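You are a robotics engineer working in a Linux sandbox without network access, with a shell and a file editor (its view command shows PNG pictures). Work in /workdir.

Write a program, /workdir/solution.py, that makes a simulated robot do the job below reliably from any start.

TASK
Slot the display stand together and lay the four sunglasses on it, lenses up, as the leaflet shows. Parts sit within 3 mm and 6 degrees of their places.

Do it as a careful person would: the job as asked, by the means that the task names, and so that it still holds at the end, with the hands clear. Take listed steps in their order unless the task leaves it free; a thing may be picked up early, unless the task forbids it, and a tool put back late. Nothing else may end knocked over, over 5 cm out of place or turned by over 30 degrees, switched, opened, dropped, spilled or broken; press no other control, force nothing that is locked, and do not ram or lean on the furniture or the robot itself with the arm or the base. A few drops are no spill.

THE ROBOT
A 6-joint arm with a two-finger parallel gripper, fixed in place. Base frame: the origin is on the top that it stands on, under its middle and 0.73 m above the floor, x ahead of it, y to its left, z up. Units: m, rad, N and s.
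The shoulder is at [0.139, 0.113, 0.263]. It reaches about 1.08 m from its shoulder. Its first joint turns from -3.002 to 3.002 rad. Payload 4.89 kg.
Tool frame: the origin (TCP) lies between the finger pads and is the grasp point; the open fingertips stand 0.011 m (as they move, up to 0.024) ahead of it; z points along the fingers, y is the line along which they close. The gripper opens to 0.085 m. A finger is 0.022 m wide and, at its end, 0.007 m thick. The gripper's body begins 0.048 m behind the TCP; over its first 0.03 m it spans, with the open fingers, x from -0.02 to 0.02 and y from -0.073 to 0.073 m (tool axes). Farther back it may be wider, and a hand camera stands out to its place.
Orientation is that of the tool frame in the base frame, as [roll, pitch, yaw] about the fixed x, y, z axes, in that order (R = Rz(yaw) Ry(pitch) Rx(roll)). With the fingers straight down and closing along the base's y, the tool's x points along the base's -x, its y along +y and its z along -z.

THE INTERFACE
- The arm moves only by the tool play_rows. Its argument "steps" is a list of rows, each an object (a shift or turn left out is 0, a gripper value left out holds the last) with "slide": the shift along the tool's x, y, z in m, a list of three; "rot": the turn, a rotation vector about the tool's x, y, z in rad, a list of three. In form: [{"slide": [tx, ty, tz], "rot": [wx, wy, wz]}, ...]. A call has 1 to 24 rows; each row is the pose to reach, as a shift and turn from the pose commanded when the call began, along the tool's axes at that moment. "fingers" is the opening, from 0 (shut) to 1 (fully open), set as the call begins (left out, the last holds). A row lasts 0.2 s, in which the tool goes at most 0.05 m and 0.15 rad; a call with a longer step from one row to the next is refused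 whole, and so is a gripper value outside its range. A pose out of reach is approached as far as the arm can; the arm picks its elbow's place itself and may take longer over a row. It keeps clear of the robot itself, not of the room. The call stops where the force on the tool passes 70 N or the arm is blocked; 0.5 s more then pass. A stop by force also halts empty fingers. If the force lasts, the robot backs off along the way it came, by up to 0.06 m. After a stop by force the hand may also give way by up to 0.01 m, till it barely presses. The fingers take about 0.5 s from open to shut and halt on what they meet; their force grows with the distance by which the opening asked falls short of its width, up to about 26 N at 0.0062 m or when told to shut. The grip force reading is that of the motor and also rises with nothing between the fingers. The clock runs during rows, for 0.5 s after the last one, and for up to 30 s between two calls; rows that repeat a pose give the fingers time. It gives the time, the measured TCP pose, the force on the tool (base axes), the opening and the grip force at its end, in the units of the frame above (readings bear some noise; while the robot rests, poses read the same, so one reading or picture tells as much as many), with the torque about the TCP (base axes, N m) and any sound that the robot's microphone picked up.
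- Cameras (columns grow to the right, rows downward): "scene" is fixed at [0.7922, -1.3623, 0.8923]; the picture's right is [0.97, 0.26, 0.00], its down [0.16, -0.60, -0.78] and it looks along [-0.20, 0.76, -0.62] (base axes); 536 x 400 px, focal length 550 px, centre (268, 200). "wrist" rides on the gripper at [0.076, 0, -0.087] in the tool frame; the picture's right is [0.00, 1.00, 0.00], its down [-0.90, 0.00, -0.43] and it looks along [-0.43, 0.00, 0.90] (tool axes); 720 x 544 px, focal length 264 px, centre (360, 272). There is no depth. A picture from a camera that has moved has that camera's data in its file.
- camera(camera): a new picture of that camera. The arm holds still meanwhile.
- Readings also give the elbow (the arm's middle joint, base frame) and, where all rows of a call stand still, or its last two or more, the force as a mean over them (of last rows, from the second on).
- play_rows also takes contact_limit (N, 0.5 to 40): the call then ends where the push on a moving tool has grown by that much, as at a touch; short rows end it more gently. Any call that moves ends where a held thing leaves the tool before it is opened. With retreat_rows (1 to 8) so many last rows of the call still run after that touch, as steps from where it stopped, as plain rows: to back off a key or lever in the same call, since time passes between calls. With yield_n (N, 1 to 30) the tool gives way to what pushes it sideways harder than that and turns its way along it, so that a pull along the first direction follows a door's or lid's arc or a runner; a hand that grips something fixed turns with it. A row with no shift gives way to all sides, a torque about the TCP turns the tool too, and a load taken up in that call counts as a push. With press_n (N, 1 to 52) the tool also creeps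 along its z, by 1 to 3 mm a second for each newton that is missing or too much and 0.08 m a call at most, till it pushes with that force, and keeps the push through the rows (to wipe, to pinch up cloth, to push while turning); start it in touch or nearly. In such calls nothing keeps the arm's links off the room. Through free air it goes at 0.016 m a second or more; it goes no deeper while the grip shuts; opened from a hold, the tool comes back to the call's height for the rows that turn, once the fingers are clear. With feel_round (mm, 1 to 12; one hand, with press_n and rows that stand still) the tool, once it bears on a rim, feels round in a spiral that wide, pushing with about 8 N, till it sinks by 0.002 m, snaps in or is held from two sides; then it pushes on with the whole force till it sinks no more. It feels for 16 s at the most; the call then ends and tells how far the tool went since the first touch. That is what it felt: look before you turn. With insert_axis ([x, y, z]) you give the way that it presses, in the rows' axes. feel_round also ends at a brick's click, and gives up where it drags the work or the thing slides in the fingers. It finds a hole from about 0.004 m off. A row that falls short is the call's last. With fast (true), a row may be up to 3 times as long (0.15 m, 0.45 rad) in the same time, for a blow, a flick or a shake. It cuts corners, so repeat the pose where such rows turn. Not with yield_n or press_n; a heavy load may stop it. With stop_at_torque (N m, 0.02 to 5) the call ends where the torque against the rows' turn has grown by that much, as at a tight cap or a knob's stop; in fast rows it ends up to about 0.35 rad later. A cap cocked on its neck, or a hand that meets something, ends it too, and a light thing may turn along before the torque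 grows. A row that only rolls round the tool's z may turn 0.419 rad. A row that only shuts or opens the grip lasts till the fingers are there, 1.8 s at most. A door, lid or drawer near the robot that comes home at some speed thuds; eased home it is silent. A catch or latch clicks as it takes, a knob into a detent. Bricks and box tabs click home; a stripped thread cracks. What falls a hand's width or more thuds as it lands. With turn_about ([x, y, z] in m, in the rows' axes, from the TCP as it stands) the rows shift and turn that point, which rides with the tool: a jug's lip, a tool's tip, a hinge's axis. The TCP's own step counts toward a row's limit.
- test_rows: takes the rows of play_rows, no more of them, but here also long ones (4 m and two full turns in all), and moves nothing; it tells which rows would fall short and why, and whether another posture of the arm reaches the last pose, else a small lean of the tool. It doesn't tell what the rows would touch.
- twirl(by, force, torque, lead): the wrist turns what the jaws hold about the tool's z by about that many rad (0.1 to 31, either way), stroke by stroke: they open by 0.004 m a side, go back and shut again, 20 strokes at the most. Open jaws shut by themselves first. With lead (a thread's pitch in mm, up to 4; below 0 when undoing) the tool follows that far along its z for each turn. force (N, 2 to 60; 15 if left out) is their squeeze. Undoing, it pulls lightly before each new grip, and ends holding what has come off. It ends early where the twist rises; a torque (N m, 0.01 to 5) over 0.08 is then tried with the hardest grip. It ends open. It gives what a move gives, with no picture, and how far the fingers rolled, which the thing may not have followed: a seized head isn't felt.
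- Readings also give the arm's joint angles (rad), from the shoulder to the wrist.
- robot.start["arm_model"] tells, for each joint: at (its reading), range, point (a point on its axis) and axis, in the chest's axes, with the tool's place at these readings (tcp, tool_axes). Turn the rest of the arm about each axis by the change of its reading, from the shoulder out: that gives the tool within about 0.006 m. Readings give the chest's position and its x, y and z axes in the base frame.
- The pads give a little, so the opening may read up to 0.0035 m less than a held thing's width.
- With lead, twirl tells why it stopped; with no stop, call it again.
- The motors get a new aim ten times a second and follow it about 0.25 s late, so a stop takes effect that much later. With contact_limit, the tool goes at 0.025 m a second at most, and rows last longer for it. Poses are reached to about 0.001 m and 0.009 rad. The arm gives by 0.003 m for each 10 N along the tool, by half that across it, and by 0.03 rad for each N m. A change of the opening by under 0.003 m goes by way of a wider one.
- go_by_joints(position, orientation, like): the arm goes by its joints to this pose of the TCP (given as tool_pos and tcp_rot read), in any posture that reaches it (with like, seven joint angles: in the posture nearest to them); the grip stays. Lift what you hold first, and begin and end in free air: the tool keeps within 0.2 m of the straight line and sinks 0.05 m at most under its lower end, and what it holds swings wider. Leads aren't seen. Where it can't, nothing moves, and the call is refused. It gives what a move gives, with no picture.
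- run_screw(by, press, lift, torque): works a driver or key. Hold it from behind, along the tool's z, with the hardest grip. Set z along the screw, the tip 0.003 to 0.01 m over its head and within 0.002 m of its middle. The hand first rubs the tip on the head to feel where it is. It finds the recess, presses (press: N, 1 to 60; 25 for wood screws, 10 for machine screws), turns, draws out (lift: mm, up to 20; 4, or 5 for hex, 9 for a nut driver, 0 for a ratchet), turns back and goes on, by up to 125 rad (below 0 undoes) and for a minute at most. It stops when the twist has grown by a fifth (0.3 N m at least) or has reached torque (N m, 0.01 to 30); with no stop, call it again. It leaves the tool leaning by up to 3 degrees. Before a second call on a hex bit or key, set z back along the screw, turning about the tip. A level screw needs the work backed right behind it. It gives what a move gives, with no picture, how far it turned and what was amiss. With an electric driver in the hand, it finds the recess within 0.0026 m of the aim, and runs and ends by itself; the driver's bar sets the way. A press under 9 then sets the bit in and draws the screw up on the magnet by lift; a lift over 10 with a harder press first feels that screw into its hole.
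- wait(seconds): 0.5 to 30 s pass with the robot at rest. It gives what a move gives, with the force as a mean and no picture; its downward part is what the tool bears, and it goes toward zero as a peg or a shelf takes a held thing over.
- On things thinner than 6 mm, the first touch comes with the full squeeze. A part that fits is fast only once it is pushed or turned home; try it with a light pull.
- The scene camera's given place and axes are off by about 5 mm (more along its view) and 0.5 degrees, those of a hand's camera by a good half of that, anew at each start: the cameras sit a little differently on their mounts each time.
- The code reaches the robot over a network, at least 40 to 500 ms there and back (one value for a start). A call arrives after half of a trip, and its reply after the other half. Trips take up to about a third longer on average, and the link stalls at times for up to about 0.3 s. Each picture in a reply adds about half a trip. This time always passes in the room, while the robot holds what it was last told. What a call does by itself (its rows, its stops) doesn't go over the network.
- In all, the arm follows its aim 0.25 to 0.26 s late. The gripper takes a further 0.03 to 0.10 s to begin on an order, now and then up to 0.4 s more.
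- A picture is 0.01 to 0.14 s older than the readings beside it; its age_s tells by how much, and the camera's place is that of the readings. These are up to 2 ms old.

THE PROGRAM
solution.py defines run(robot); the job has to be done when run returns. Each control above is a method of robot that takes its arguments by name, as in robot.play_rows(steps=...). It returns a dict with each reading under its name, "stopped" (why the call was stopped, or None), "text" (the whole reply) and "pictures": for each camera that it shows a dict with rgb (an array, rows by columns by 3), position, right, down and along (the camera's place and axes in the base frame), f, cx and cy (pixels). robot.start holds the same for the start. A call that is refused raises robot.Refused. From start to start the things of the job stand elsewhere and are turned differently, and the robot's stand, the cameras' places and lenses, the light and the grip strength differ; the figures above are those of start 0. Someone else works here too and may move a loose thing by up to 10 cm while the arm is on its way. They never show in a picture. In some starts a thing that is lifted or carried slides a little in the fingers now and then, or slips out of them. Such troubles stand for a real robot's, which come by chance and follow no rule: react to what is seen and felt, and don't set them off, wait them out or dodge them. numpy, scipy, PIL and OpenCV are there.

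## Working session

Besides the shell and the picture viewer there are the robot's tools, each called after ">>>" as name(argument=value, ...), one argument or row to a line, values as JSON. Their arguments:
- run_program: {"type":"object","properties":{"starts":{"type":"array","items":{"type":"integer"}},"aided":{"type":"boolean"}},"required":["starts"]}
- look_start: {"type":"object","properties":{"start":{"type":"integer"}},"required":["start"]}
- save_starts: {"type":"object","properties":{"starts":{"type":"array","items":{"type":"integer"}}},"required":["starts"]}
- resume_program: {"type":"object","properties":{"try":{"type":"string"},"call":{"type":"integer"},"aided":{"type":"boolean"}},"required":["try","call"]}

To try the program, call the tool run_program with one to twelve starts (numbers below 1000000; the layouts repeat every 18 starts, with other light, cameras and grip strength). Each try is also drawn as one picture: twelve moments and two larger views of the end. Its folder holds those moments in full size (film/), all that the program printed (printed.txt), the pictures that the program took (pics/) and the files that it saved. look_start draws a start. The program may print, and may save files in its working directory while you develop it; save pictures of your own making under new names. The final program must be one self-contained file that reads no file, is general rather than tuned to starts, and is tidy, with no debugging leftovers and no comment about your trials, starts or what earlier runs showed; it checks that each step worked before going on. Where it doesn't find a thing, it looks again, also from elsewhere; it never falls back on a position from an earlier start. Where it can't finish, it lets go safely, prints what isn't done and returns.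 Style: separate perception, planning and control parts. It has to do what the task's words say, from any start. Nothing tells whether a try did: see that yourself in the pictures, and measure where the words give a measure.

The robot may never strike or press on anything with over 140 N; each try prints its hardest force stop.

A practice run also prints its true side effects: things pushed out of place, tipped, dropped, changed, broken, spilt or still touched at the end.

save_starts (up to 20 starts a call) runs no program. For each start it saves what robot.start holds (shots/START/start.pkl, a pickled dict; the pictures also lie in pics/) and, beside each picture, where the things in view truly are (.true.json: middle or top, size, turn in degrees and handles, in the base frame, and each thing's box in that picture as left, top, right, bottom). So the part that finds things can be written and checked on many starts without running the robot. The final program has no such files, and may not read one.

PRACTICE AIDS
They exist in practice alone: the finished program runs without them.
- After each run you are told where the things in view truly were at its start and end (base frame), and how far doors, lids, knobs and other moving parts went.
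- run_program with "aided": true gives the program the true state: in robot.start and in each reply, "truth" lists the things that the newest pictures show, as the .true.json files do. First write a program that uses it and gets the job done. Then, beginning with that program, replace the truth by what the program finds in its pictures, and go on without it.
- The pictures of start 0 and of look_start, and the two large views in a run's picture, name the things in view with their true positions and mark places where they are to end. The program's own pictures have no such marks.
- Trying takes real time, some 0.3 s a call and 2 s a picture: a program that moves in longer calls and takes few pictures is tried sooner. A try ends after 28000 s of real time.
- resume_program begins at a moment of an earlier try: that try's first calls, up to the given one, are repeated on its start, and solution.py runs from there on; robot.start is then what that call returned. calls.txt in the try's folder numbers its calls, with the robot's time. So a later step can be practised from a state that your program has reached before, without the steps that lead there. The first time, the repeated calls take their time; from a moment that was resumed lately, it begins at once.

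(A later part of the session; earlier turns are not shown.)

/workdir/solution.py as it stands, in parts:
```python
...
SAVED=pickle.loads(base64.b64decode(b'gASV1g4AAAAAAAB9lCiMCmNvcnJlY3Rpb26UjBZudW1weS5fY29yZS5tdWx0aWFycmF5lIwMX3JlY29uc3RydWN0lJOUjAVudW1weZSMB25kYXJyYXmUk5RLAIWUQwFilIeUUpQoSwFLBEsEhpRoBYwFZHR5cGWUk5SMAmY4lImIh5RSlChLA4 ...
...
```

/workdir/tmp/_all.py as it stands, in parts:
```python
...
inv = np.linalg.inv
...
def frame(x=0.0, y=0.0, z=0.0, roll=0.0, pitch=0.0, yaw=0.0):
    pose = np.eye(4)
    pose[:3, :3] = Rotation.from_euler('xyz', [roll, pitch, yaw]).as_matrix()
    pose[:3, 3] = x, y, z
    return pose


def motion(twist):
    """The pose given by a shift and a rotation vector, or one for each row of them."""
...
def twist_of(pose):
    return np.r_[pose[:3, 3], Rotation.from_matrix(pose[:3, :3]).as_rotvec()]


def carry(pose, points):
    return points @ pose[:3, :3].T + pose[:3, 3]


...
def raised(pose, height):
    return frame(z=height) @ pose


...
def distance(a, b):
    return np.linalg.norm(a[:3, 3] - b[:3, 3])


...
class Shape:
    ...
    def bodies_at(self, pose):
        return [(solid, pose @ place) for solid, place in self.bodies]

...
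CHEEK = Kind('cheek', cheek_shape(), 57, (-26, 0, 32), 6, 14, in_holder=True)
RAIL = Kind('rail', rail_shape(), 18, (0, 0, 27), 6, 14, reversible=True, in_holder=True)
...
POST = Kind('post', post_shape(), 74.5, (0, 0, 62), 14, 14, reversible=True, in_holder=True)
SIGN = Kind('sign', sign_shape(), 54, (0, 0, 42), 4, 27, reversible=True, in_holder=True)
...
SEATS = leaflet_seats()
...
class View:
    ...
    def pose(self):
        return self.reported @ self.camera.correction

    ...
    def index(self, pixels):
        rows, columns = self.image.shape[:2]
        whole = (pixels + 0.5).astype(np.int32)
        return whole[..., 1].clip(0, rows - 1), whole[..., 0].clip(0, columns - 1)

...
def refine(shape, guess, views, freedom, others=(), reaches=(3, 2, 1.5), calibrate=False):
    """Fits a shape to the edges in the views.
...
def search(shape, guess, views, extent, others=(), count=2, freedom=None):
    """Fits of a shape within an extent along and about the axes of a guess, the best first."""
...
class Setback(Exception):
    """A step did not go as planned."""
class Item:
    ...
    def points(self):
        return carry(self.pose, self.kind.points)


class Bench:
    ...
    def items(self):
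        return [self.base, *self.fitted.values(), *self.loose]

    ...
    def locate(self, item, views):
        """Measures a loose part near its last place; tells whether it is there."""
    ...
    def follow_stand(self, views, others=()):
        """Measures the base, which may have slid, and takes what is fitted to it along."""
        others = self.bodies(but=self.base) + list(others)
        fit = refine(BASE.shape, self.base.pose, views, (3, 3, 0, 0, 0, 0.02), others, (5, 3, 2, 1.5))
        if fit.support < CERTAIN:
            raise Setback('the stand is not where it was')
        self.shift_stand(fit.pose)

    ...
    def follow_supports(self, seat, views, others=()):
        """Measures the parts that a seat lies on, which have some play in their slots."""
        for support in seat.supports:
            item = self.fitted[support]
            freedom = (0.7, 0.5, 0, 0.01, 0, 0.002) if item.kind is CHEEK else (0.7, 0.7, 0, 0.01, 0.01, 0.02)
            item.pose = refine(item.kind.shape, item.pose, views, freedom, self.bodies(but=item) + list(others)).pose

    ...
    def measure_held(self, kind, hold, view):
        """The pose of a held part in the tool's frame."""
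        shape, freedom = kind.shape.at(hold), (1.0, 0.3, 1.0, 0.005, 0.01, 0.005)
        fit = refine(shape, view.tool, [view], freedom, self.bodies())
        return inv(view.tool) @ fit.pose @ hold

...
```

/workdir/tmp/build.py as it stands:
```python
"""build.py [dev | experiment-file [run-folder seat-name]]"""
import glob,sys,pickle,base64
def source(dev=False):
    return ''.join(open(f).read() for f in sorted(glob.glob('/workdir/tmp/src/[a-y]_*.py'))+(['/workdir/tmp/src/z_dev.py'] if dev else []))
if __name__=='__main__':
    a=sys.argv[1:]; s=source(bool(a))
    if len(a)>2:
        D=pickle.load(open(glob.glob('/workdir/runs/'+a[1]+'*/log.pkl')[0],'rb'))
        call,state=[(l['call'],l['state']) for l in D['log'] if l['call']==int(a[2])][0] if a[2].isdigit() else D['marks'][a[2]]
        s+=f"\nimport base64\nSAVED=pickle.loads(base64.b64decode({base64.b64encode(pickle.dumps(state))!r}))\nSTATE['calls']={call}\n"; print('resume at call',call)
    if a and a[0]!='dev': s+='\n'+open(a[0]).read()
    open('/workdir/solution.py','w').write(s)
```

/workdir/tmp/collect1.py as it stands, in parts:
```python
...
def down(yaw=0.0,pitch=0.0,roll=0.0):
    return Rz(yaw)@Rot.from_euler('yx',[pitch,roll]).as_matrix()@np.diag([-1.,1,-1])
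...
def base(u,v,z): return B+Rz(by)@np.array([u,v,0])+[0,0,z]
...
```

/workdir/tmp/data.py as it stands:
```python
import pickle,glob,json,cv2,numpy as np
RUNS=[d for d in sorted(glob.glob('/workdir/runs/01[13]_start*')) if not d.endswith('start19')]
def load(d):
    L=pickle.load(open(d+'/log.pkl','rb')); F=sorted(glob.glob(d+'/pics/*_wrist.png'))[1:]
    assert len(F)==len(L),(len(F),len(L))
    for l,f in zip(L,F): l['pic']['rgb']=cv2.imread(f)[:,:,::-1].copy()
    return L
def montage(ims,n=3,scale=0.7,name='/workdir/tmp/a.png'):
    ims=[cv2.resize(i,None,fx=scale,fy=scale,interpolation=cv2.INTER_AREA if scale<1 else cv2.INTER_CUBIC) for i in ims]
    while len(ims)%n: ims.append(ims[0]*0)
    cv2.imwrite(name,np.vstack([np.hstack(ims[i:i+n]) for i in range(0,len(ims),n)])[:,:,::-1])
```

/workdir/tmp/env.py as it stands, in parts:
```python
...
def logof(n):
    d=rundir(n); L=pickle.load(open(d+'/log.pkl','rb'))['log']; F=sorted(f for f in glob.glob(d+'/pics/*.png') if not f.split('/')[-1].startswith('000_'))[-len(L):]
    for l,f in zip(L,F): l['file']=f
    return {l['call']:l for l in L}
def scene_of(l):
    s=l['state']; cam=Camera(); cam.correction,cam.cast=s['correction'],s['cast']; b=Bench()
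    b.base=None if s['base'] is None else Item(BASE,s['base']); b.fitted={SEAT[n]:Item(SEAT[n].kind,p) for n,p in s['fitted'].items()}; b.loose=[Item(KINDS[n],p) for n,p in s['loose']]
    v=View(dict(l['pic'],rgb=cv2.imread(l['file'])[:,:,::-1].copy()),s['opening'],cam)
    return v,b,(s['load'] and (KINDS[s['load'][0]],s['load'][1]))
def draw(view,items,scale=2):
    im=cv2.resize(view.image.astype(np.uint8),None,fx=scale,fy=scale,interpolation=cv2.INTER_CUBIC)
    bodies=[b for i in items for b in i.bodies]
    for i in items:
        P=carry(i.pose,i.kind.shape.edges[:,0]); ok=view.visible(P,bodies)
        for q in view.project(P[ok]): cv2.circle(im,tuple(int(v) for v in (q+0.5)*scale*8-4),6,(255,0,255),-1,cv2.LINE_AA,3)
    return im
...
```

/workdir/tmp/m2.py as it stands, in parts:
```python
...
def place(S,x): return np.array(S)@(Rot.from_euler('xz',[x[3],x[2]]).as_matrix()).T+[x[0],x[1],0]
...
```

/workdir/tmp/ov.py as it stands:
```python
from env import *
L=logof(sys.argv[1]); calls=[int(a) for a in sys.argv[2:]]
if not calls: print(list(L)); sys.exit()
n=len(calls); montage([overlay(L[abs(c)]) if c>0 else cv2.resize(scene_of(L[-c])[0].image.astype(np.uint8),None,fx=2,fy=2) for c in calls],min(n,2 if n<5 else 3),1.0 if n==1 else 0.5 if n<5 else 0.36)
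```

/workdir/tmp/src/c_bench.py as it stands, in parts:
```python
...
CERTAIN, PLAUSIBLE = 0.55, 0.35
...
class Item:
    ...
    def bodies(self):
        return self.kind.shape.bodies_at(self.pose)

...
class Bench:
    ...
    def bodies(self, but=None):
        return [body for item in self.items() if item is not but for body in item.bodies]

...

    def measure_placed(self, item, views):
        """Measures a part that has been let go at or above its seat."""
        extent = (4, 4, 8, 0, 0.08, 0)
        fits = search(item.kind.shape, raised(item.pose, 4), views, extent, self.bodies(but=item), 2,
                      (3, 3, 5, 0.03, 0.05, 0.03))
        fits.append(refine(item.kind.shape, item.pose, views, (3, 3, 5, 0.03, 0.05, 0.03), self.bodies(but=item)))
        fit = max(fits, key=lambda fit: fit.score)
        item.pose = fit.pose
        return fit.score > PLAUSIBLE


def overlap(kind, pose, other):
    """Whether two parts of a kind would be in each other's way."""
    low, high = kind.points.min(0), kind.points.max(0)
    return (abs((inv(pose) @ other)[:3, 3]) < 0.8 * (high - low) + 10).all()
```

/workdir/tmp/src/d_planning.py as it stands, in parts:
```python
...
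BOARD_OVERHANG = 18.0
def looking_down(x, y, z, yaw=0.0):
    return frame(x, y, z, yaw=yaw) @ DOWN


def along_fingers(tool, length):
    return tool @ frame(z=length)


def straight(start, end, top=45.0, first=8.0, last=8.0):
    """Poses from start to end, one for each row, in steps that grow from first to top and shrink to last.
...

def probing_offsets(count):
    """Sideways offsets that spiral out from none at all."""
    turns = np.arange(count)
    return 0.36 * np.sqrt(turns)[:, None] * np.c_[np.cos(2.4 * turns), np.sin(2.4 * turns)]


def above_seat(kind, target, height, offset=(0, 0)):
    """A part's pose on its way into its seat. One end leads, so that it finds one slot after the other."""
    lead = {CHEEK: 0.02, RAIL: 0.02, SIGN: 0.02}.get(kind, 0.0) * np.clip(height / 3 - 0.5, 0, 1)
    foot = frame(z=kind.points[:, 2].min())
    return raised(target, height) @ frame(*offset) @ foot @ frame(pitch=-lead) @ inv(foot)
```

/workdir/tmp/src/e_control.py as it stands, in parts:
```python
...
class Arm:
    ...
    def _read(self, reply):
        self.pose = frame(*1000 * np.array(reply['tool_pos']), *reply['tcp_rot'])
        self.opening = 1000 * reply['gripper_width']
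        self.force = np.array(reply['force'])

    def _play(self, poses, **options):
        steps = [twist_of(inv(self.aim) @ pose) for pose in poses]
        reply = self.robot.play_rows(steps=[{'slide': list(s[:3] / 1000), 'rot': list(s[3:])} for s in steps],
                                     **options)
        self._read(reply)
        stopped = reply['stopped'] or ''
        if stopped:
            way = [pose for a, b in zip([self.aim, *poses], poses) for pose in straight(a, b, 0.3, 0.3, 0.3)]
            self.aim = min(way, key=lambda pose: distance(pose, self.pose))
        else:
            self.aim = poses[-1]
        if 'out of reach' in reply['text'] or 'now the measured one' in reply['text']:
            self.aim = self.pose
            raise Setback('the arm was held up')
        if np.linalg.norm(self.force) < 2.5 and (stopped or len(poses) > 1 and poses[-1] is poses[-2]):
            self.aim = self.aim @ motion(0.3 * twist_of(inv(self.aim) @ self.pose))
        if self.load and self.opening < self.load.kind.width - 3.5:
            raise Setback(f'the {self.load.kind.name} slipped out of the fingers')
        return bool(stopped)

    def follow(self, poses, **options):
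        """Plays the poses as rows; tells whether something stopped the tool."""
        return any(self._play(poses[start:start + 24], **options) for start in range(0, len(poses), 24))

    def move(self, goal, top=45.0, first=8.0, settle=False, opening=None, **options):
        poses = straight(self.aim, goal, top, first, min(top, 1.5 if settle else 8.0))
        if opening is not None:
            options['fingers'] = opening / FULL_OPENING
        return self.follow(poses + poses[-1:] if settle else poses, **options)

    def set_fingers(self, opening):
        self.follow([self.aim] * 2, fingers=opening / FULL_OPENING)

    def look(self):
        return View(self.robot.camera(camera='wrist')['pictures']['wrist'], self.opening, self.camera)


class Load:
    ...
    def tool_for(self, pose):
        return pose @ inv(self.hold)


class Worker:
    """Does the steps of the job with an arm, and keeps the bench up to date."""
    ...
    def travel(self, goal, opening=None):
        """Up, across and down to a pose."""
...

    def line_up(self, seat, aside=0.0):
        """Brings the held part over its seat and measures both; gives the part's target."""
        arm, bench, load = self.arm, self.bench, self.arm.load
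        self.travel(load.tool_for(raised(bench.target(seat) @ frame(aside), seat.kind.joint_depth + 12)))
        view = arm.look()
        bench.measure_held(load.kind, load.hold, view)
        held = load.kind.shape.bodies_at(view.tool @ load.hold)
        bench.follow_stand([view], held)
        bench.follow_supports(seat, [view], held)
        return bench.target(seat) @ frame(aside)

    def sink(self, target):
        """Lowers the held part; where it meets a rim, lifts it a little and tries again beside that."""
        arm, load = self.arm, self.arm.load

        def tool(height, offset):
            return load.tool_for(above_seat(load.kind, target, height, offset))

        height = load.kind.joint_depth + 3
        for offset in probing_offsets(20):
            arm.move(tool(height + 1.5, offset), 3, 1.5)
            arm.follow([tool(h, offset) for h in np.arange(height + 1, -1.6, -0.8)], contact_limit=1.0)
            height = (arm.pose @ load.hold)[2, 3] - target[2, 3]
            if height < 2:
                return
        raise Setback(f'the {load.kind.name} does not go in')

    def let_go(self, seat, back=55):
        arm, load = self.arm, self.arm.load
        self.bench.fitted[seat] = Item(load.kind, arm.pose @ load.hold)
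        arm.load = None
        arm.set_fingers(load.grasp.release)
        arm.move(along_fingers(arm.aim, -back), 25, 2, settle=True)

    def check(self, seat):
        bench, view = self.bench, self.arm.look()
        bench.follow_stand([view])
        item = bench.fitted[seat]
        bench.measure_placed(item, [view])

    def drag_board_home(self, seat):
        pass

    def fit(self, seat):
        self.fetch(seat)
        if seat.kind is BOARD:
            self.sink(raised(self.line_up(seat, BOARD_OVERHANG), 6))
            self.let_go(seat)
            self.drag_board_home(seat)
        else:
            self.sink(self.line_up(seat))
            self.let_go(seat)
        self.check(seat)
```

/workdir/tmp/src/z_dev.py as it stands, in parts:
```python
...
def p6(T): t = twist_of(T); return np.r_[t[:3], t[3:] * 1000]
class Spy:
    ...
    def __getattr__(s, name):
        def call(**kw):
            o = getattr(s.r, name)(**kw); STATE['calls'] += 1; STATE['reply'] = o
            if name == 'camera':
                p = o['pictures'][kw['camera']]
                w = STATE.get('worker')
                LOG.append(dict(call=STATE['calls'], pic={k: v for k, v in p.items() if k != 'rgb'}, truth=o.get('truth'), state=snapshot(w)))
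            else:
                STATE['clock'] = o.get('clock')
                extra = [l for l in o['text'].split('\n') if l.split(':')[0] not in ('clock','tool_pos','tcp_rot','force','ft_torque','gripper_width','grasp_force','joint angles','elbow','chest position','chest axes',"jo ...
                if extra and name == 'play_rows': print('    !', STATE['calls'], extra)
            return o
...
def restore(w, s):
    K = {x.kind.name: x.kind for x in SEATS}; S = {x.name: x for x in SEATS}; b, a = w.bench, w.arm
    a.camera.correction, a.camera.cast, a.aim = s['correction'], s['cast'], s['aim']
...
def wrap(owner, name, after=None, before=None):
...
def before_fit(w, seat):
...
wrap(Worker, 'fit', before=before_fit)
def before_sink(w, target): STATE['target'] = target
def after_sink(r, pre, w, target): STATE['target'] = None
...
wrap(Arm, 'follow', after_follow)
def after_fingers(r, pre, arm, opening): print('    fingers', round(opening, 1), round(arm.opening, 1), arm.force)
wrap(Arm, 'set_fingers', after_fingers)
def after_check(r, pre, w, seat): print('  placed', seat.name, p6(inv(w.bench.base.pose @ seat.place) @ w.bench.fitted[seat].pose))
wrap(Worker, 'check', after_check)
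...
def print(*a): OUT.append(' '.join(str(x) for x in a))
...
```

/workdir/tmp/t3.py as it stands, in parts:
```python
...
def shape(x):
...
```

```bash
cd /workdir/tmp
python3 - <<'E'
s=open('src/e_control.py').read()
a=s.index("    def _play("); b=s.index("    def follow(")
s=s[:a]+'''    def _play(self, poses, **options):
        steps = [twist_of(inv(self.aim) @ pose) for pose in poses]
        reply = self.robot.play_rows(steps=[{'slide': list(s[:3] / 1000), 'rot': list(s[3:])} for s in steps],
                                     **options)
        self._read(reply)
        stopped, fell_short = reply['stopped'] or '', 'out of reach' in reply['text']
        if fell_short or 'now the measured one' in reply['text']:
            self.aim = self.pose
        elif stopped:
            way = [pose for a, b in zip([self.aim, *poses], poses) for pose in straight(a, b, 0.3, 0.3, 0.3)]
            self.aim = min(way, key=lambda pose: distance(pose, self.pose))
        else:
            self.aim = poses[-1]
        if np.linalg.norm(self.force) < 2.5 and (stopped or len(poses) > 1 and poses[-1] is poses[-2]):
            trust = np.repeat((0.6 if 'yield_n' in options else 0.3, 0.2), 3)
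            self.aim = self.aim @ motion(trust * twist_of(inv(self.aim) @ self.pose))
        if fell_short or 'passed its limit' in stopped:
            raise Setback('the arm was held up')
        if self.load and self.opening < self.load.kind.width - 3.5:
            raise Setback(f'the {self.load.kind.name} slipped out of the fingers')
        return bool(stopped)

'''+s[b:]
s=s.replace('''    def set_fingers(''','''    def creep(self, poses, limit=None):
        """Small moves, in the yielding mode, which follows them best. The limit is the push that ends them."""
        return self.follow(poses + poses[-1:], yield_n=30, **({'contact_limit': limit} if limit else {}))

    def set_fingers(''')
a=s.index("    def line_up("); b=s.index("    def let_go(")
s=s[:a]+'''    def line_up(self, seat, aside=0.0):
        """Brings the held part over its seat and measures both; gives the part's target."""
        arm, bench, load = self.arm, self.bench, self.arm.load
        self.travel(load.tool_for(above_seat(seat.kind, bench.target(seat) @ frame(aside), 9)))
        view = arm.look()
        bench.measure_held(load.kind, load.hold, view)
        held = load.kind.shape.bodies_at(view.tool @ load.hold)
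        bench.follow_stand([view], held)
        bench.follow_supports(seat, [view], held)
        target = bench.target(seat) @ frame(aside)
        arm.creep([load.tool_for(above_seat(seat.kind, target, 4))])
        return target

    def foot(self):
        """Where the point of the held part is that goes in first."""
        return carry(self.arm.pose @ self.arm.load.hold, foot_of(self.arm.load.kind))

    def tool_with_foot_at(self, point):
        tool = self.arm.aim.copy()
        tool[:3, 3] = point + self.arm.pose[:3, 3] - self.foot()
        return tool

    def sink(self, target, until, spread=(1, 1)):
        """Lowers the held part to a height over its target; where it meets a rim, tries again beside that."""
        arm, kind = self.arm, self.arm.load.kind
        for count, offset in enumerate(probing_offsets(20) * spread):
            home = carry(target, foot_of(kind) + (*offset, 0))
            height = self.foot()[2] - home[2] + 1.5 * (count > 0)
            arm.creep([self.tool_with_foot_at(home + (0, 0, height))])
            rows = [self.tool_with_foot_at(home + (0, 0, h)) for h in np.arange(until, height, 0.8)[::-1]]
            if not rows or not arm.creep(rows, 1.2 + 0.1 * count) or self.foot()[2] - home[2] < until + 2.5:
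                return
        raise Setback(f'the {kind.name} does not go in')

    def feel_groove_end(self, target):
        """Slides the cheek's back corner to the end of its groove; gives the target as felt."""
        arm, back = self.arm, -target[:3, 0]
        if not arm.creep([frame(*back * way) @ arm.aim for way in np.arange(0.6, 9, 0.6)], 1.5):
            raise Setback('the cheek has not found its groove')
        return target @ frame(carry(inv(target), self.foot())[0] - foot_of(CHEEK)[0] + 0.7)

    def press_home(self, target):
        """Levels the held part and presses it down."""
        arm, load = self.arm, self.arm.load
        level = load.tool_for(raised(target, 1.5))
        arm.creep(straight(arm.aim, level, 2, 2, 2) + [raised(level, -h) for h in np.arange(0.8, 5, 0.8)], 4)

    def slot_in(self, seat):
        target = self.line_up(seat)
        if seat.kind is CHEEK:
            self.sink(target @ frame(4), 6, (0, 1))
            target = self.feel_groove_end(target)
        self.sink(target, 2.5)
        self.press_home(target)

'''+s[b:]
s=s.replace('''            self.sink(raised(self.line_up(seat, BOARD_OVERHANG), 6))
''','''            self.sink(raised(self.line_up(seat, BOARD_OVERHANG), 6), -2, (0, 1))
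''').replace("            self.sink(self.line_up(seat))\n","            self.slot_in(seat)\n")
open('src/e_control.py','w').write(s)
s=open('src/d_planning.py').read()
a=s.index("def probing_offsets")
s=s[:a]+'''def probing_offsets(count):
    """Sideways offsets that spiral out from none at all."""
    turns = np.arange(count)
    return 0.3 * np.sqrt(turns)[:, None] * np.c_[np.cos(2.4 * turns), np.sin(2.4 * turns)]


def foot_of(kind):
    """The point of a part that is aimed at its seat."""
    low = kind.points.min(0)
    return np.array([low[0] if kind is CHEEK else 0, 0, low[2]])


def above_seat(kind, target, gap):
    """A part's pose before it goes into its seat. One end leads, so that it finds one slot after the other."""
    lead = {CHEEK: 0.05, RAIL: 0.02, SIGN: 0.015}.get(kind, 0.0)
    foot = frame(*foot_of(kind))
    return raised(target, kind.joint_depth + gap) @ foot @ frame(pitch=-lead) @ inv(foot)
'''
open('src/d_planning.py','w').write(s)
s=open('src/z_dev.py').read()
a=s.index("def before_sink"); b=s.index("def after_fingers")
s=s[:a]+'''def after_line(r, pre, w, *a): STATE['target'] = r
wrap(Worker, 'line_up', after_line)
def after_creep(r, pre, arm, poses, limit=None):
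    if limit and arm.load:
        foot = frame(*foot_of(arm.load.kind))
        print('    peck', STATE['calls'], int(r), p6(inv(STATE['target'] @ foot) @ arm.pose @ arm.load.hold @ foot), arm.force)
wrap(Arm, 'creep', after_creep)
'''+s[b:]
s=s.replace("and 'as much as was asked' not in l]","and \\"as much as was asked; the commanded pose now lies on the row's line\\" not in l]".replace('\\"','"')) if False else s.replace("'as much as was asked' not in l]","'as much as was asked; the commanded pose now lies' not in l]")
open('src/z_dev.py','w').write(s)
E
cat > e4.py <<'E'
def experiment(robot):
    w = Worker(robot); restore(w, SAVED)
    for seat in SEATS[:6]: w.fit(seat)
    before_fit(w, SEATS[6])
E
python3 build.py e4.py 017 'first cheek'
```

```text
resume at call 14  File "<stdin>", line 123
    s=s.replace("and 'as much as was asked' not in l]","and \\"as much as was asked; the commanded pose now lies on the row's line\\" not in l]".replace('\\"','"')) if False else s.replace("'as much as was asked' not in l]","'as much as was asked; the commanded pose now lies' not in l]")
                                                               ^^
SyntaxError: invalid syntax
```

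```bash
cd /workdir/tmp; cat > p1.py <<'E'
s=open('src/e_control.py').read()
a=s.index("    def _play("); b=s.index("    def follow(")
s=s[:a]+'''    def _play(self, poses, **options):
        steps = [twist_of(inv(self.aim) @ pose) for pose in poses]
        reply = self.robot.play_rows(steps=[{'slide': list(s[:3] / 1000), 'rot': list(s[3:])} for s in steps],
                                     **options)
        self._read(reply)
        stopped, fell_short = reply['stopped'] or '', 'out of reach' in reply['text']
        if fell_short or 'now the measured one' in reply['text']:
            self.aim = self.pose
        elif stopped:
            way = [pose for a, b in zip([self.aim, *poses], poses) for pose in straight(a, b, 0.3, 0.3, 0.3)]
            self.aim = min(way, key=lambda pose: distance(pose, self.pose))
        else:
            self.aim = poses[-1]
        if np.linalg.norm(self.force) < 2.5 and (stopped or len(poses) > 1 and poses[-1] is poses[-2]):
            trust = np.repeat((0.6 if 'yield_n' in options else 0.3, 0.2), 3)
            self.aim = self.aim @ motion(trust * twist_of(inv(self.aim) @ self.pose))
        if fell_short or 'passed its limit' in stopped:
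            raise Setback('the arm was held up')
        if self.load and self.opening < self.load.kind.width - 3.5:
            raise Setback(f'the {self.load.kind.name} slipped out of the fingers')
        return bool(stopped)

'''+s[b:]
s=s.replace('''    def set_fingers(''','''    def creep(self, poses, limit=None):
        """Small moves, in the yielding mode, which follows them best. The limit is the push that ends them."""
        return self.follow(poses + poses[-1:], yield_n=30, **({'contact_limit': limit} if limit else {}))

    def set_fingers(''')
a=s.index("    def line_up("); b=s.index("    def let_go(")
s=s[:a]+'''    def line_up(self, seat, aside=0.0):
        """Brings the held part over its seat and measures both; gives the part's target."""
        arm, bench, load = self.arm, self.bench, self.arm.load
        self.travel(load.tool_for(above_seat(seat.kind, bench.target(seat) @ frame(aside), 9)))
        view = arm.look()
        bench.measure_held(load.kind, load.hold, view)
        held = load.kind.shape.bodies_at(view.tool @ load.hold)
        bench.follow_stand([view], held)
        bench.follow_supports(seat, [view], held)
        target = bench.target(seat) @ frame(aside)
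        arm.creep([load.tool_for(above_seat(seat.kind, target, 4))])
        return target

    def foot(self):
        """Where the point of the held part is that goes in first."""
        return carry(self.arm.pose @ self.arm.load.hold, foot_of(self.arm.load.kind))

    def tool_with_foot_at(self, point):
        tool = self.arm.aim.copy()
        tool[:3, 3] = point + self.arm.pose[:3, 3] - self.foot()
        return tool

    def sink(self, target, until, spread=(1, 1)):
        """Lowers the held part to a height over its target; where it meets a rim, tries again beside that."""
        arm, kind = self.arm, self.arm.load.kind
        for count, offset in enumerate(probing_offsets(20) * spread):
            home = carry(target, foot_of(kind) + (*offset, 0))
            height = self.foot()[2] - home[2] + 1.5 * (count > 0)
            arm.creep([self.tool_with_foot_at(home + (0, 0, height))])
            rows = [self.tool_with_foot_at(home + (0, 0, h)) for h in np.arange(until, height, 0.8)[::-1]]
            if not rows or not arm.creep(rows, 1.2 + 0.1 * count) or self.foot()[2] - home[2] < max(until, 0) + 2:
                return
        raise Setback(f'the {kind.name} does not go in')

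    def feel_groove_end(self, target):
        """Slides the cheek's back corner to the end of its groove; gives the target as felt."""
        arm, back = self.arm, -target[:3, 0]
        if not arm.creep([frame(*back * way) @ arm.aim for way in np.arange(0.6, 9, 0.6)], 1.5):
            raise Setback('the cheek has not found its groove')
        return target @ frame(carry(inv(target), self.foot())[0] - foot_of(CHEEK)[0] + 0.7)

    def press_home(self, target):
        """Levels the held part and presses it down."""
        arm, load = self.arm, self.arm.load
        level = load.tool_for(raised(target, 1.5))
        arm.creep(straight(arm.aim, level, 2, 2, 2) + [raised(level, -h) for h in np.arange(0.8, 5, 0.8)], 4)

    def slot_in(self, seat):
        target = self.line_up(seat)
        if seat.kind is CHEEK:
            self.sink(target @ frame(4), 6, (0, 1))
            target = self.feel_groove_end(target)
        self.sink(target, 2.5)
        self.press_home(target)

'''+s[b:]
s=s.replace("BOARD_OVERHANG), 6))","BOARD_OVERHANG), 6), -2, (0, 1))").replace("            self.sink(self.line_up(seat))\n","            self.slot_in(seat)\n")
open('src/e_control.py','w').write(s)
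s=open('src/d_planning.py').read()
a=s.index("def probing_offsets")
s=s[:a]+'''def probing_offsets(count):
    """Sideways offsets that spiral out from none at all."""
    turns = np.arange(count)
    return 0.3 * np.sqrt(turns)[:, None] * np.c_[np.cos(2.4 * turns), np.sin(2.4 * turns)]


def foot_of(kind):
    """The point of a part that is aimed at its seat."""
    low = kind.points.min(0)
    return np.array([low[0] if kind is CHEEK else 0, 0, low[2]])


def above_seat(kind, target, gap):
    """A part's pose before it goes into its seat. One end leads, so that it finds one slot after the other."""
    lead = {CHEEK: 0.05, RAIL: 0.02, SIGN: 0.015}.get(kind, 0.0)
    foot = frame(*foot_of(kind))
    return raised(target, kind.joint_depth + gap) @ foot @ frame(pitch=-lead) @ inv(foot)
'''
open('src/d_planning.py','w').write(s)
s=open('src/z_dev.py').read()
a=s.index("def before_sink"); b=s.index("def after_fingers")
s=s[:a]+'''def after_line(r, pre, w, *a): STATE['target'] = r
wrap(Worker, 'line_up', after_line)
def after_creep(r, pre, arm, poses, limit=None):
    if limit and arm.load:
        foot = frame(*foot_of(arm.load.kind))
        print('    peck', STATE['calls'], int(r), p6(inv(STATE['target'] @ foot) @ arm.pose @ arm.load.hold @ foot), arm.force)
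wrap(Arm, 'creep', after_creep)
'''+s[b:]
s=s.replace("'as much as was asked' not in l]","'as much as was asked; the commanded pose now lies' not in l]")
open('src/z_dev.py','w').write(s)
E
python3 p1.py && python3 build.py e4.py 017 'first cheek'
```

```text
resume at call 14
```

>>> resume_program(
  try="017_start36",
  call=14,
)

```text
start 36: the program ran to its end; ended at 168 s after 92 calls; force stops 0; side effects: stand rail2 is still touched; picture: runs/019_start36/film.png
truly, at the start (base frame, m): stand base middle [0.474, -0.379, 0.009], turned 88.0 degrees; stepped cheek middle [0.426, -0.081, 0.057], turned 83.0 degrees; forked post middle [0.598, -0.095, 0.075], turned 83.0 degrees; stepped cheek middle [0.43, -0.045, 0.057], turned 83.0 degrees; forked post middle [0.605, -0.039, 0.075], turned 83.0 degrees; mirror sign middle [0.453, -0.01, 0.054], turned 173.0 degrees; front rail middle [0.533, -0.707, 0.018], turned 180.0 degrees; shelf board middle [0.518, -0.61, 0.015], turned 177.0 degrees; white sunglasses middle [0.542, -0.157, 0.013], turned -176.0 degrees; front rail middle [0.361, -0.705, 0.018], turned 180.0 degrees; shelf board middle [0.333, -0.6, 0.015], turned 177.0 degrees; green sunglasses middle [0.335, -0.231, 0.013], turned 175.0 degrees; front rail middle [0.534, -0.671, 0.018], turned 180.0 degrees; shelf board middle [0.523, -0.531, 0.015], turned 177.0 degrees; purple sunglasses middle [0.495, -0.228, 0.013], turned 178.0 degrees; front rail middle [0.362, -0.669, 0.018], turned 180.0 degrees
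truly, at the end (base frame, m): stand base middle [0.474, -0.379, 0.009], turned 88.0 degrees; stepped cheek middle [0.487, -0.33, 0.057], turned 88.0 degrees; forked post middle [0.598, -0.095, 0.075], turned 83.0 degrees; stepped cheek middle [0.483, -0.429, 0.057], turned 88.0 degrees; forked post middle [0.605, -0.039, 0.075], turned 83.0 degrees; mirror sign middle [0.453, -0.01, 0.054], turned 173.0 degrees; front rail middle [0.533, -0.707, 0.018], turned 179.0 degrees; shelf board middle [0.518, -0.61, 0.015], turned 177.0 degrees; white sunglasses middle [0.542, -0.157, 0.013], turned -176.0 degrees; front rail middle [0.361, -0.705, 0.018], turned 179.0 degrees; shelf board middle [0.333, -0.6, 0.015], turned 177.0 degrees; green sunglasses middle [0.335, -0.231, 0.013], turned 175.0 degrees; front rail middle [0.605, -0.384, 0.044], turned 87.0 degrees; shelf board middle [0.523, -0.531, 0.015], turned 177.0 degrees; purple sunglasses middle [0.495, -0.228, 0.013], turned 178.0 degrees; front rail middle [0.362, -0.669, 0.018], turned 179.0 degrees
SETBACK the rail does not go in
end calls 106 clock 168.4 cpu 4
```

```bash
cd /workdir; cat runs/019*/trace.txt | cut -c1-170
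```

```text
== first cheek call 14 clock None cpu 1
    search 0.89*0.99/180 0.60*0.78/275 0.35*0.95/261 [-0.1 -0.3  0.1 -1.8 -0.6  0. ]
    fingers 0 6.1 [ 0.2  1.2 -0.3]
    refine 0.88*0.98/69 [-0.2 -0.1  0.  -0.1 -5.5 -0.9]
    refine 0.97*0.97/365 [-0.3  0.   0.  -0.   0.   0.1]
    peck 27 0 [  3.8   0.    5.7  -0.6 -51.6   0.2] [ 0.6  0.4 -0.9]
    peck 28 1 [  0.3  -0.    5.5   0.5 -56.6  -1.8] [ 0.5 -0.7 -0.3]
    peck 30 0 [  1.3  -0.4   3.1  -0.6 -56.6  -1.8] [ 0.3 -0.2 -0.2]
    peck 31 1 [ 1.2  0.4  1.1  3.6 -0.7 -1.8] [-0.9 -0.2 -0.7]
    fingers 16 16.3 [0.  0.3 0.2]
    refine 0.99*0.96/408 [ 0.3  0.1 -0.  -0.   0.   0. ]
    search 0.94*0.99/176 0.89*0.99/176 [-0.5 -0.  -4.8 -4.2  1.8  1.4]
    refine 0.94*0.99/176 [-0.5 -0.  -0.7 -4.2  1.8  1.4]
  placed first cheek [ 0.6 -0.1  0.5 -0.6  1.1 -0.5]
== second cheek call 34 clock 62.5 cpu 2
    search 0.90*0.99/180 0.74*0.95/184 0.71*0.99/176 [-0.3 -0.5  0.1 -3.1 -0.1  2.1]
    fingers 0 6.1 [0.3 1.4 0.3]
    refine 0.89*0.99/70 [-0.3 -0.1 -0.  -0.3 -7.  -1.3]
    refine 1.00*0.99/237 [ 0.1  0.   0.  -0.   0.   0.1]
    peck 47 0 [  4.1  -0.3   6.1  -0.6 -52.1   1. ] [-0.7  0.3 -0.6]
    peck 48 1 [ -0.3   0.1   5.8  -0.6 -54.1   1. ] [-0.1 -0.2 -0.5]
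    peck 50 0 [  0.5  -0.2   3.2  -0.6 -52.1   1. ] [-0.3  0.7 -0.8]
    peck 51 1 [  0.2   0.    2.2  -0.6 -38.1  -2. ] [-1.5 -0.2  0.9]
    fingers 16 16.1 [-0.6  0.3 -0.6]
    refine 0.99*0.96/264 [-0.1 -0.3  0.  -0.   0.  -0.4]
    search 0.88*0.99/176 0.88*0.99/176 [-0.5  0.2 -4.9 -1.8  1.6  2.3]
    refine 0.94*0.99/178 [  0.2   0.2   0.1  -1.7 -12.3   2.3]
  placed second cheek [ -1.8   0.    7.2  -2.4 -50.4   0.3]
== rail of step 1 call 54 clock 97.1 cpu 3
    search 1.00*0.99/108 0.83*0.94/108 0.77*0.88/108 [ 0.3 -0.2 -0.1  0.3  0.1  0.4]
    fingers 0 6.1 [0.2 0.6 0.1]
    refine 0.95*0.94/50 [-0.9 -0.1 -0.1  0.2 -1.   0.1]
    refine 0.74*0.89/247 [ 0.1  0.4  0.  -0.   0.  -1.4]
    refine 0.83*0.99/148 [ 0.1  0.2 -0.  -0.2 -0.   0.6]
    refine 0.29*0.50/45 [ 0.  -0.   0.  -2.7  0.   0.5]
    peck 68 1 [  0.2   0.5  12.1   1.6 -17.9   4.3] [0.2 1.2 0.8]
    peck 70 1 [  0.2   0.4  12.    1.6 -17.9   4.3] [ 0.2  0.7 -0.1]
    peck 72 1 [ -0.1   0.2  11.7   1.6 -17.9   4.3] [-0.3 -0.1  0.3]
    peck 74 1 [  0.4   1.1  12.    3.6 -19.9   4.3] [0.2 0.7 1.1]
    peck 76 1 [ -0.3  -0.2   5.7   1.6 -19.9   4.3] [0.1 0.7 0.6]
    peck 78 1 [  0.2  -0.2   6.9   2.6 -17.9   4.3] [-1.   0.7  0.4]
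    peck 80 1 [ -0.1   0.7   6.2   2.6 -17.9   4.3] [-0.4  0.9 -0.2]
    peck 82 1 [ -0.7  -0.7   5.8   2.6 -18.9   4.3] [ 0.3 -0.5  0.7]
    peck 84 1 [  0.3  -0.1   6.5   1.6 -17.9   4.3] [ 0.1  0.1 -0.2]
    peck 86 1 [ -1.1   0.5   7.3   1.6 -17.9   4.3] [ 0.4 -0.6  0.7]
    peck 88 1 [ -0.1  -0.8   6.    1.6 -17.9   4.3] [ 0.1 -0.1  1.4]
    peck 90 1 [  0.1   1.1   6.    1.6 -17.9   4.3] [-0.1  0.   0.4]
    peck 92 1 [ -1.3  -0.4   5.8   1.6 -19.9   4.3] [-0.6  0.5  0.8]
    peck 94 1 [  1.1  -0.6   7.3   3.6 -15.9   4.3] [0.2 1.5 0.3]
    peck 96 1 [ -0.8   1.2   7.5   1.6 -17.9   4.3] [0.7 0.6 0.8]
    peck 98 1 [ -0.5  -1.5   7.3   1.6 -17.9   4.3] [ 0.3  0.1 -0.1]
    peck 100 1 [  0.8   0.5   5.9   1.6 -18.9   4.3] [-0.4  0.3  0.2]
    peck 102 1 [ -1.    0.4   6.3   1.6 -17.9   4.3] [-0.6 -1.3  0.2]
    peck 104 1 [  1.   -0.6   5.9   1.6 -18.9   4.3] [-0.4 -0.1  1.2]
    peck 106 1 [ -0.2   1.3   6.    1.6 -18.9   4.3] [-0.9 -0.3  0.7]
SETBACK the rail does not go in
end calls 106 clock 168.4 cpu 4
```

```bash
cd /workdir/tmp; cat > p1.py <<'E'
s=open('src/e_control.py').read()
s=s.replace("self.sink(target @ frame(4), 6, (0, 1))","self.sink(target @ frame(4), 9, (0, 1))").replace("foot_of(CHEEK)[0] + 0.7)","foot_of(CHEEK)[0] + 0.4)")
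a=s.index("    def let_go("); b=s.index("    def drag_board_home(")
s=s[:a]+'''    def let_go(self, seat, back=45):
        arm, load = self.arm, self.arm.load
        self.bench.fitted[seat] = Item(load.kind, arm.pose @ load.hold)
        arm.load = None
        arm.set_fingers(load.grasp.release)
        arm.move(along_fingers(arm.aim, -back), 25, 2)

    def check(self, seat):
        bench = self.bench
        self.travel(inspection_pose(bench, seat))
        view = self.arm.look()
        bench.follow_stand([view])
        return bench.measure_placed(seat, [view])

'''+s[b:]
open('src/e_control.py','w').write(s)
s=open('src/d_planning.py').read()
s=s.replace("CHEEK: 0.05","CHEEK: 0.03")
s+='''

def inspection_pose(bench, seat):
    """A pose from which the camera sees a fitted part aslant, so that its height shows."""
    x, y, z = seat.place[:3, 3]
    if seat.kind is CHEEK:
        return bench.base.pose @ looking_down(20, 1.9 * y, 140)
    if seat.kind is POST:
        return bench.base.pose @ looking_down(x + 50, 0.4 * y, 195)
    return bench.base.pose @ looking_down(x + 60, -45, z + 75, -np.pi / 2)
'''
open('src/d_planning.py','w').write(s)
s=open('src/c_bench.py').read()
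a=s.index("    def measure_placed("); b=s.index("def overlap(")
s=s[:a]+'''    def measure_placed(self, seat, views):
        """Measures a part that has been let go at or above its seat; tells whether it sits in it."""
        item, home = self.fitted[seat], self.target(seat)
        shape, others, freedom = item.kind.shape, self.bodies(but=item), (3, 3, 5, 0.03, 0.05, 0.03)
        fits = [refine(shape, guess, views, freedom, others) for guess in (home, item.pose)]
        fits += search(shape, raised(home, 6), views, (4, 4, 8, 0, 0.08, 0), others, 2, freedom)
        fit = max(fits, key=lambda fit: fit.score)
        item.pose = fit.pose
        errors = carry(fit.pose, item.kind.points) - carry(home, item.kind.points)
        seated = fit.score > PLAUSIBLE and abs(errors[:, 2]).max() < 2.5
        if seated:
            item.pose = home @ motion(twist_of(inv(home) @ fit.pose) * (1, 1, 0, 1, item.kind is POST, 1))
        return seated


'''+s[b:]
open('src/c_bench.py','w').write(s)
s=open('src/z_dev.py').read()
s=s.replace("print('  placed', seat.name,","print('  placed', seat.name, r,")
open('src/z_dev.py','w').write(s)
E
python3 p1.py && python3 build.py e4.py 017 'first cheek'
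```

```text
resume at call 14
```

>>> resume_program(
  try="017_start36",
  call=14,
)

```text
start 36: the program ran to its end; ended at 206 s after 114 calls; force stops 0; side effects: stand rail0 is still touched; picture: runs/020_start36/film.png
truly, at the start (base frame, m): stand base middle [0.474, -0.379, 0.009], turned 88.0 degrees; stepped cheek middle [0.426, -0.081, 0.057], turned 83.0 degrees; forked post middle [0.598, -0.095, 0.075], turned 83.0 degrees; stepped cheek middle [0.43, -0.045, 0.057], turned 83.0 degrees; forked post middle [0.605, -0.039, 0.075], turned 83.0 degrees; mirror sign middle [0.453, -0.01, 0.054], turned 173.0 degrees; front rail middle [0.533, -0.707, 0.018], turned 180.0 degrees; shelf board middle [0.518, -0.61, 0.015], turned 177.0 degrees; white sunglasses middle [0.542, -0.157, 0.013], turned -176.0 degrees; front rail middle [0.361, -0.705, 0.018], turned 180.0 degrees; shelf board middle [0.333, -0.6, 0.015], turned 177.0 degrees; green sunglasses middle [0.335, -0.231, 0.013], turned 175.0 degrees; front rail middle [0.534, -0.671, 0.018], turned 180.0 degrees; shelf board middle [0.523, -0.531, 0.015], turned 177.0 degrees; purple sunglasses middle [0.495, -0.228, 0.013], turned 178.0 degrees; front rail middle [0.362, -0.669, 0.018], turned 180.0 degrees
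truly, at the end (base frame, m): stand base middle [0.474, -0.379, 0.009], turned 88.0 degrees; stepped cheek middle [0.487, -0.329, 0.057], turned 88.0 degrees; forked post middle [0.598, -0.095, 0.075], turned 83.0 degrees; stepped cheek middle [0.483, -0.429, 0.057], turned 88.0 degrees; forked post middle [0.605, -0.039, 0.075], turned 83.0 degrees; mirror sign middle [0.453, -0.01, 0.054], turned 173.0 degrees; front rail middle [0.543, -0.383, 0.068], turned 88.0 degrees; shelf board middle [0.518, -0.61, 0.015], turned 177.0 degrees; white sunglasses middle [0.542, -0.157, 0.013], turned -176.0 degrees; front rail middle [0.361, -0.706, 0.018], turned 179.0 degrees; shelf board middle [0.333, -0.6, 0.015], turned 177.0 degrees; green sunglasses middle [0.335, -0.231, 0.013], turned 175.0 degrees; front rail middle [0.606, -0.383, 0.038], turned 88.0 degrees; shelf board middle [0.523, -0.531, 0.015], turned 177.0 degrees; purple sunglasses middle [0.495, -0.228, 0.013], turned 178.0 degrees; front rail middle [0.362, -0.67, 0.018], turned 179.0 degrees
SETBACK the rail does not go in
end calls 128 clock 205.7 cpu 5
```

```bash
cd /workdir; cat runs/020*/trace.txt | cut -c1-130 | grep -v fingers
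```

```text
== first cheek call 14 clock None cpu 0
    search 0.91*0.99/180 0.62*0.79/273 0.61*0.78/275 [-0.2 -0.5  0.1 -2.1 -0.6 -0.1]
    refine 0.90*0.98/67 [-0.  -0.1 -0.1 -0.3 -9.1 -0.9]
    refine 0.98*0.98/362 [-0.2 -0.   0.  -0.   0.  -0.1]
    peck 27 0 [  3.8   0.1   9.4  -0.6 -26.7  -1.6] [-0.4  0.1 -1.7]
    peck 28 1 [  0.4   0.3   9.3  -0.6 -28.7  -1.6] [ 1.2 -0.2 -0.2]
    peck 30 0 [  0.4   0.3   2.6  -0.4 -26.7  -1.6] [ 0.4 -0.3 -1. ]
    peck 31 1 [ 1.3 -0.  -0.   3.6 -2.7 -1.6] [-0.1 -0.1  0.4]
    refine 0.93*0.97/557 [ 0.   0.1  0.  -0.  -0.   0.9]
    refine 0.84*0.99/191 [ 0.6 -0.2  0.8 -6.1 -0.5 -0. ]
    refine 0.87*0.99/193 [ 0.1  0.1 -0.8  6.5 -7.2  0.3]
    search 0.88*0.99/193 0.87*0.99/193 [  1.2  -0.3  -6.5   9.9 -10.   -1.2]
  placed first cheek True [ 1.2 -0.3  0.   9.9  0.  -1.2]
== second cheek call 35 clock 64.0 cpu 2
    search 0.90*0.99/180 0.76*0.96/186 0.53*0.81/271 [-0.2 -0.5  0.1 -2.5 -0.4  0.8]
    refine 0.88*0.99/69 [-0.  -0.1 -0.  -0.2 -5.6 -1.3]
    refine 0.99*0.99/231 [ 0.2 -0.1  0.  -0.   0.  -0.5]
    peck 49 0 [  4.1  -0.4   8.6   4.6 -32.4   0.1] [ 0.1 -0.5 -0.7]
    peck 50 1 [ -0.2  -0.    8.8   4.6 -32.4   0.1] [ 0.4  0.  -0.1]
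    peck 52 0 [  0.4  -0.3   2.6   4.6 -32.4   0.1] [ 0.9 -0.5  0.3]
    peck 53 1 [ 0.7  0.1 -0.   3.6 -2.4 -1. ] [-0.1  0.4  0.7]
    refine 0.97*0.99/382 [-0.4  0.1  0.   0.   0.  -0.6]
    refine 0.85*0.99/192 [ 0.6  0.   0.7  4.3  0.1 -0.5]
    refine 0.83*0.99/192 [ 0.1  0.3  0.3 -1.5  0.8  0.5]
    search 0.84*0.99/191 0.82*0.99/195 [ 0.7  0.1 -5.6 -1.2 -3.6 -0.3]
  placed second cheek True [ 0.6  0.   0.   4.3 -0.  -0.5]
== rail of step 1 call 57 clock 101.7 cpu 3
    search 0.99*0.99/108 0.81*0.94/108 0.77*0.88/108 [ 0.4 -0.4 -0.1  0.5  0.1  2.8]
    refine 0.95*0.93/53 [-0.8 -0.2 -0.1  0.7 -1.1  0.8]
    refine 0.80*0.89/240 [ 0.5  0.4  0.  -0.   0.  -0.5]
    refine 0.79*0.98/153 [-0.8  0.   0.  -7.6  0.   0. ]
    refine 0.72*0.69/49 [-0.4 -0.6  0.  -1.1  0.   0.5]
    peck 70 1 [  0.1   0.1   7.5  -0.4 -18.9   1. ] [ 0.1  0.7 -0.1]
    peck 72 0 [ -0.8   0.5   2.3  -0.4 -18.9   1. ] [-0.3 -0.3 -0.2]
    peck 73 1 [-0.4  0.1 -0.2 -0.4  0.1  1. ] [0.  0.7 0.6]
    refine 0.88*0.79/362 [-0.4 -0.5  0.  -0.  -0.  -0. ]
    refine 0.84*0.99/176 [-0.1 -0.2 -0.5 -4.6 -8.8  2.4]
    refine 0.87*0.99/176 [  0.3  -0.4  -0.3  -4.3 -10.5   2.1]
    search 0.85*0.99/175 0.85*0.99/176 [-0.1 -0.2 -6.4 -5.3 -9.3  2.6]
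  placed rail of step 1 True [ 0.3  0.1  0.  -4.7  0.   1. ]
== rail of step 2 call 77 clock 136.3 cpu 4
    search 0.99*0.99/108 0.84*0.94/108 0.77*0.88/108 [ 0.6 -0.7 -0.1 -0.1  0.1 -3.6]
    refine 0.81*0.93/48 [ 0.  -0.1 -0.   0.5  0.5  0.5]
    refine 0.81*0.91/298 [-0.2  0.1  0.  -0.   0.  -0.1]
    refine 0.87*0.99/204 [ 0.2 -1.3 -0.  26.5 -0.   1.6]
    refine 0.79*0.76/79 [ 0.4 -1.2 -0.  21.5  0.   1.9]
    peck 90 1 [  0.1  -0.1  14.2  -0.4 -15.9  -0.8] [0.5 0.8 0.1]
    peck 92 1 [ -0.7   0.3  13.5  -0.4 -16.9  -0.8] [ 0.1 -0.7  0.4]
    peck 94 1 [  0.1  -1.   14.6  -0.4 -15.9  -0.8] [-0.8 -0.5  0.5]
    peck 96 1 [  0.1  -0.1  13.7  -0.4 -16.9  -0.8] [-0.9  0.3  0.7]
    peck 98 1 [ -0.1  -0.9  14.2  -0.4 -15.9  -0.8] [0.8 1.1 0.2]
    peck 100 1 [  0.8  -0.3  13.4  -0.4 -16.9  -0.8] [0.7 0.5 0.3]
    peck 102 1 [ -0.5   0.4  13.7  -0.4 -15.9  -0.8] [-0.2  0.3  1.2]
    peck 104 1 [ -0.4  -0.3  12.4  -0.4 -16.9   1.2] [ 1.3 -0.1  0.6]
    peck 106 1 [  1.    0.2  13.4  -0.4 -16.9  -0.8] [-0.1  0.3 -0.6]
    peck 108 1 [ -0.7   0.4  13.8  -0.4 -15.9  -0.8] [-1.   0.   0.5]
    peck 110 1 [  0.5  -0.4  12.3  -0.4 -16.9  -0.8] [ 0.4  0.8 -0.1]
    peck 112 1 [  0.    1.1  13.4  -0.4 -16.9  -0.8] [ 0.  -0.4  0.1]
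    peck 114 1 [ -1.2  -0.1  13.4  -0.4 -15.9  -0.8] [-0.5  0.   0.4]
    peck 116 1 [  1.1   0.1  13.1  -0.4 -15.9  -0.8] [-0.1  0.  -0.2]
    peck 118 1 [ -0.6   1.1  13.2  -0.4 -16.9  -0.8] [0.2 0.5 0.2]
    peck 120 1 [ -0.3  -1.3  14.1  -0.4 -15.9  -0.8] [ 0.4  0.8 -0.3]
    peck 122 1 [  1.7   0.8  12.7  -0.4 -16.9  -0.8] [ 0.1 -0.6  0.8]
    peck 124 1 [ -1.4   0.4   6.7  -0.4 -15.9  -0.8] [0.4 0.6 0.6]
    peck 126 1 [ -0.2  -0.6   6.9   1.6 -10.9   1.2] [-0.2  1.   0.2]
    peck 128 1 [ -0.5   1.5   7.5  -0.6 -11.9   1.2] [-0.7 -0.4 -0.8]
SETBACK the rail does not go in
end calls 128 clock 205.7 cpu 5
```

```bash
cd /workdir/tmp; python3 ov.py 020; cat > t7.py <<'E'
from env import *
L=logof('020'); ks=list(L); v,b,h=scene_of(L[ks[-1]])
held=h[0].shape.bodies_at(v.tool@h[1]); b.follow_stand([v],held); b.follow_supports(SEATS[3],[v],held)
for s,i in b.fitted.items(): print(s.name,p6(inv(b.base.pose@s.place)@i.pose))
im=draw(v,b.items()+[Item(h[0],v.tool@h[1])],3); v2,b2,_=scene_of(L[ks[-3]]); im2=draw(v2,b2.items(),3)
montage([im[:1100,500:1700],im2[:1100,300:1500]],2,0.62)
E
python3 t7.py
```

```text
[16, 24, 35, 38, 46, 57, 59, 67, 77, 79, 87]
first cheek [ 0.62 -1.63 -0.   28.88 -0.01  0.38]
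second cheek [ 0.61 -1.84 -0.01 24.77 -0.    1.86]
rail of step 1 [ 0.33  0.09  0.   -4.67  0.    1.02]
```

View /workdir/tmp/a.png

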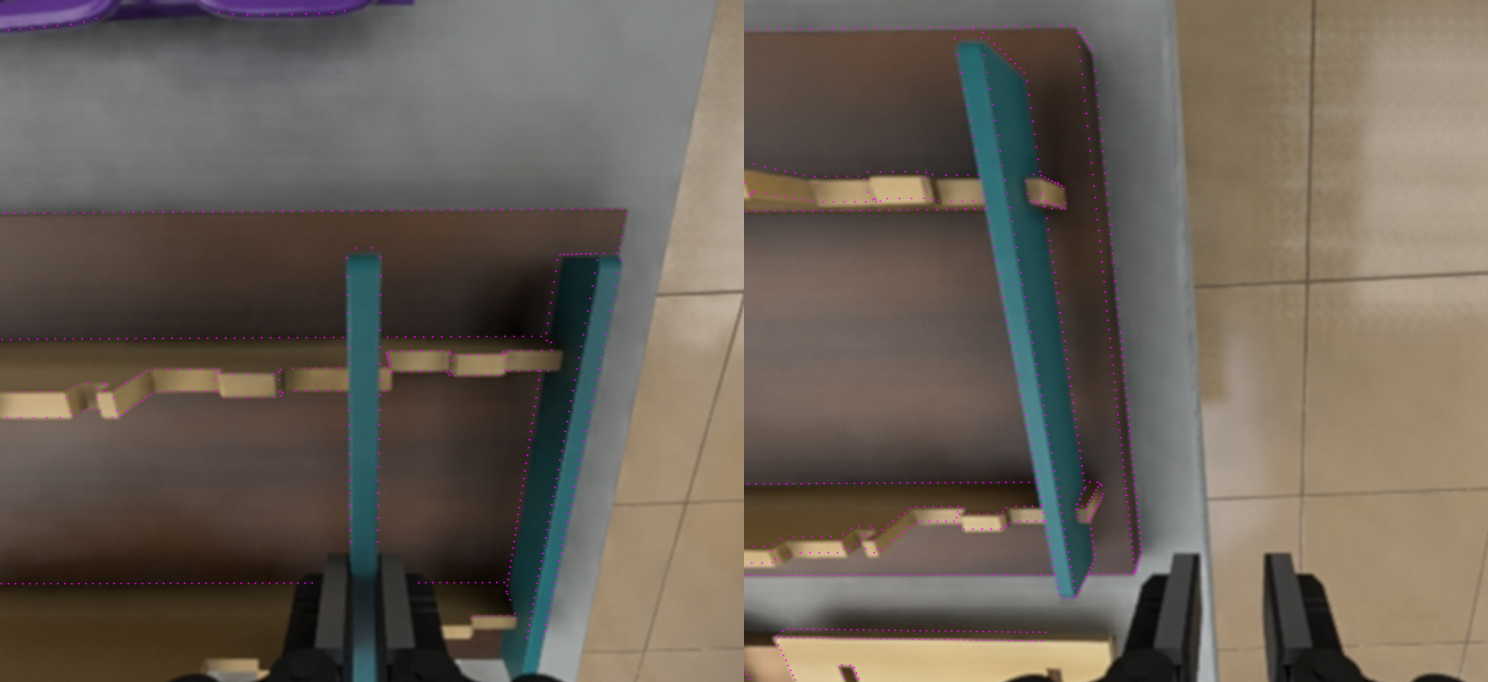

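```bash
cd /workdir/tmp; cat > t7.py <<'E'
from env import *
L=logof('020'); ims=[]
for c in (59,79):
    v,b,h=scene_of(L[c]); it=min((i for i in b.loose if i.kind is RAIL),key=lambda i:distance(i.pose,v.tool)); p0=it.pose.copy(); b.locate(it,[v]); print(p6(p0),p6(it.pose),p6(v.tool))
    T=L[c]['truth']; T=T['things'] if isinstance(T,dict) else T
    print([t['centre'] for t in T if 'rail' in t['name']])
    ims.append(draw(v,b.items(),3)[200:1400,700:1500])
v,b,h=scene_of(L[67]); ims.append(draw(v,b.items()+[Item(h[0],v.tool@h[1])],3)[200:1400,700:1500]); print(p6(h[1]@RAIL_G) if 0 else h[1])
montage(ims,3,0.62)
E
python3 t7.py
```

```text
[ 531.86 -670.65   18.     -0.     -0.     -9.15] [ 532.25 -671.04   17.93    0.45    0.08   -6.36] [  532.21  -668.92   109.32   -15.39 -3140.57    -0.59]Traceback (most recent call last):
  File "/workdir/tmp/t7.py", line 6, in <module>
    print([t['centre'] for t in T if 'rail' in t['name']])
                                ^
TypeError: 'NoneType' object is not iterable
```

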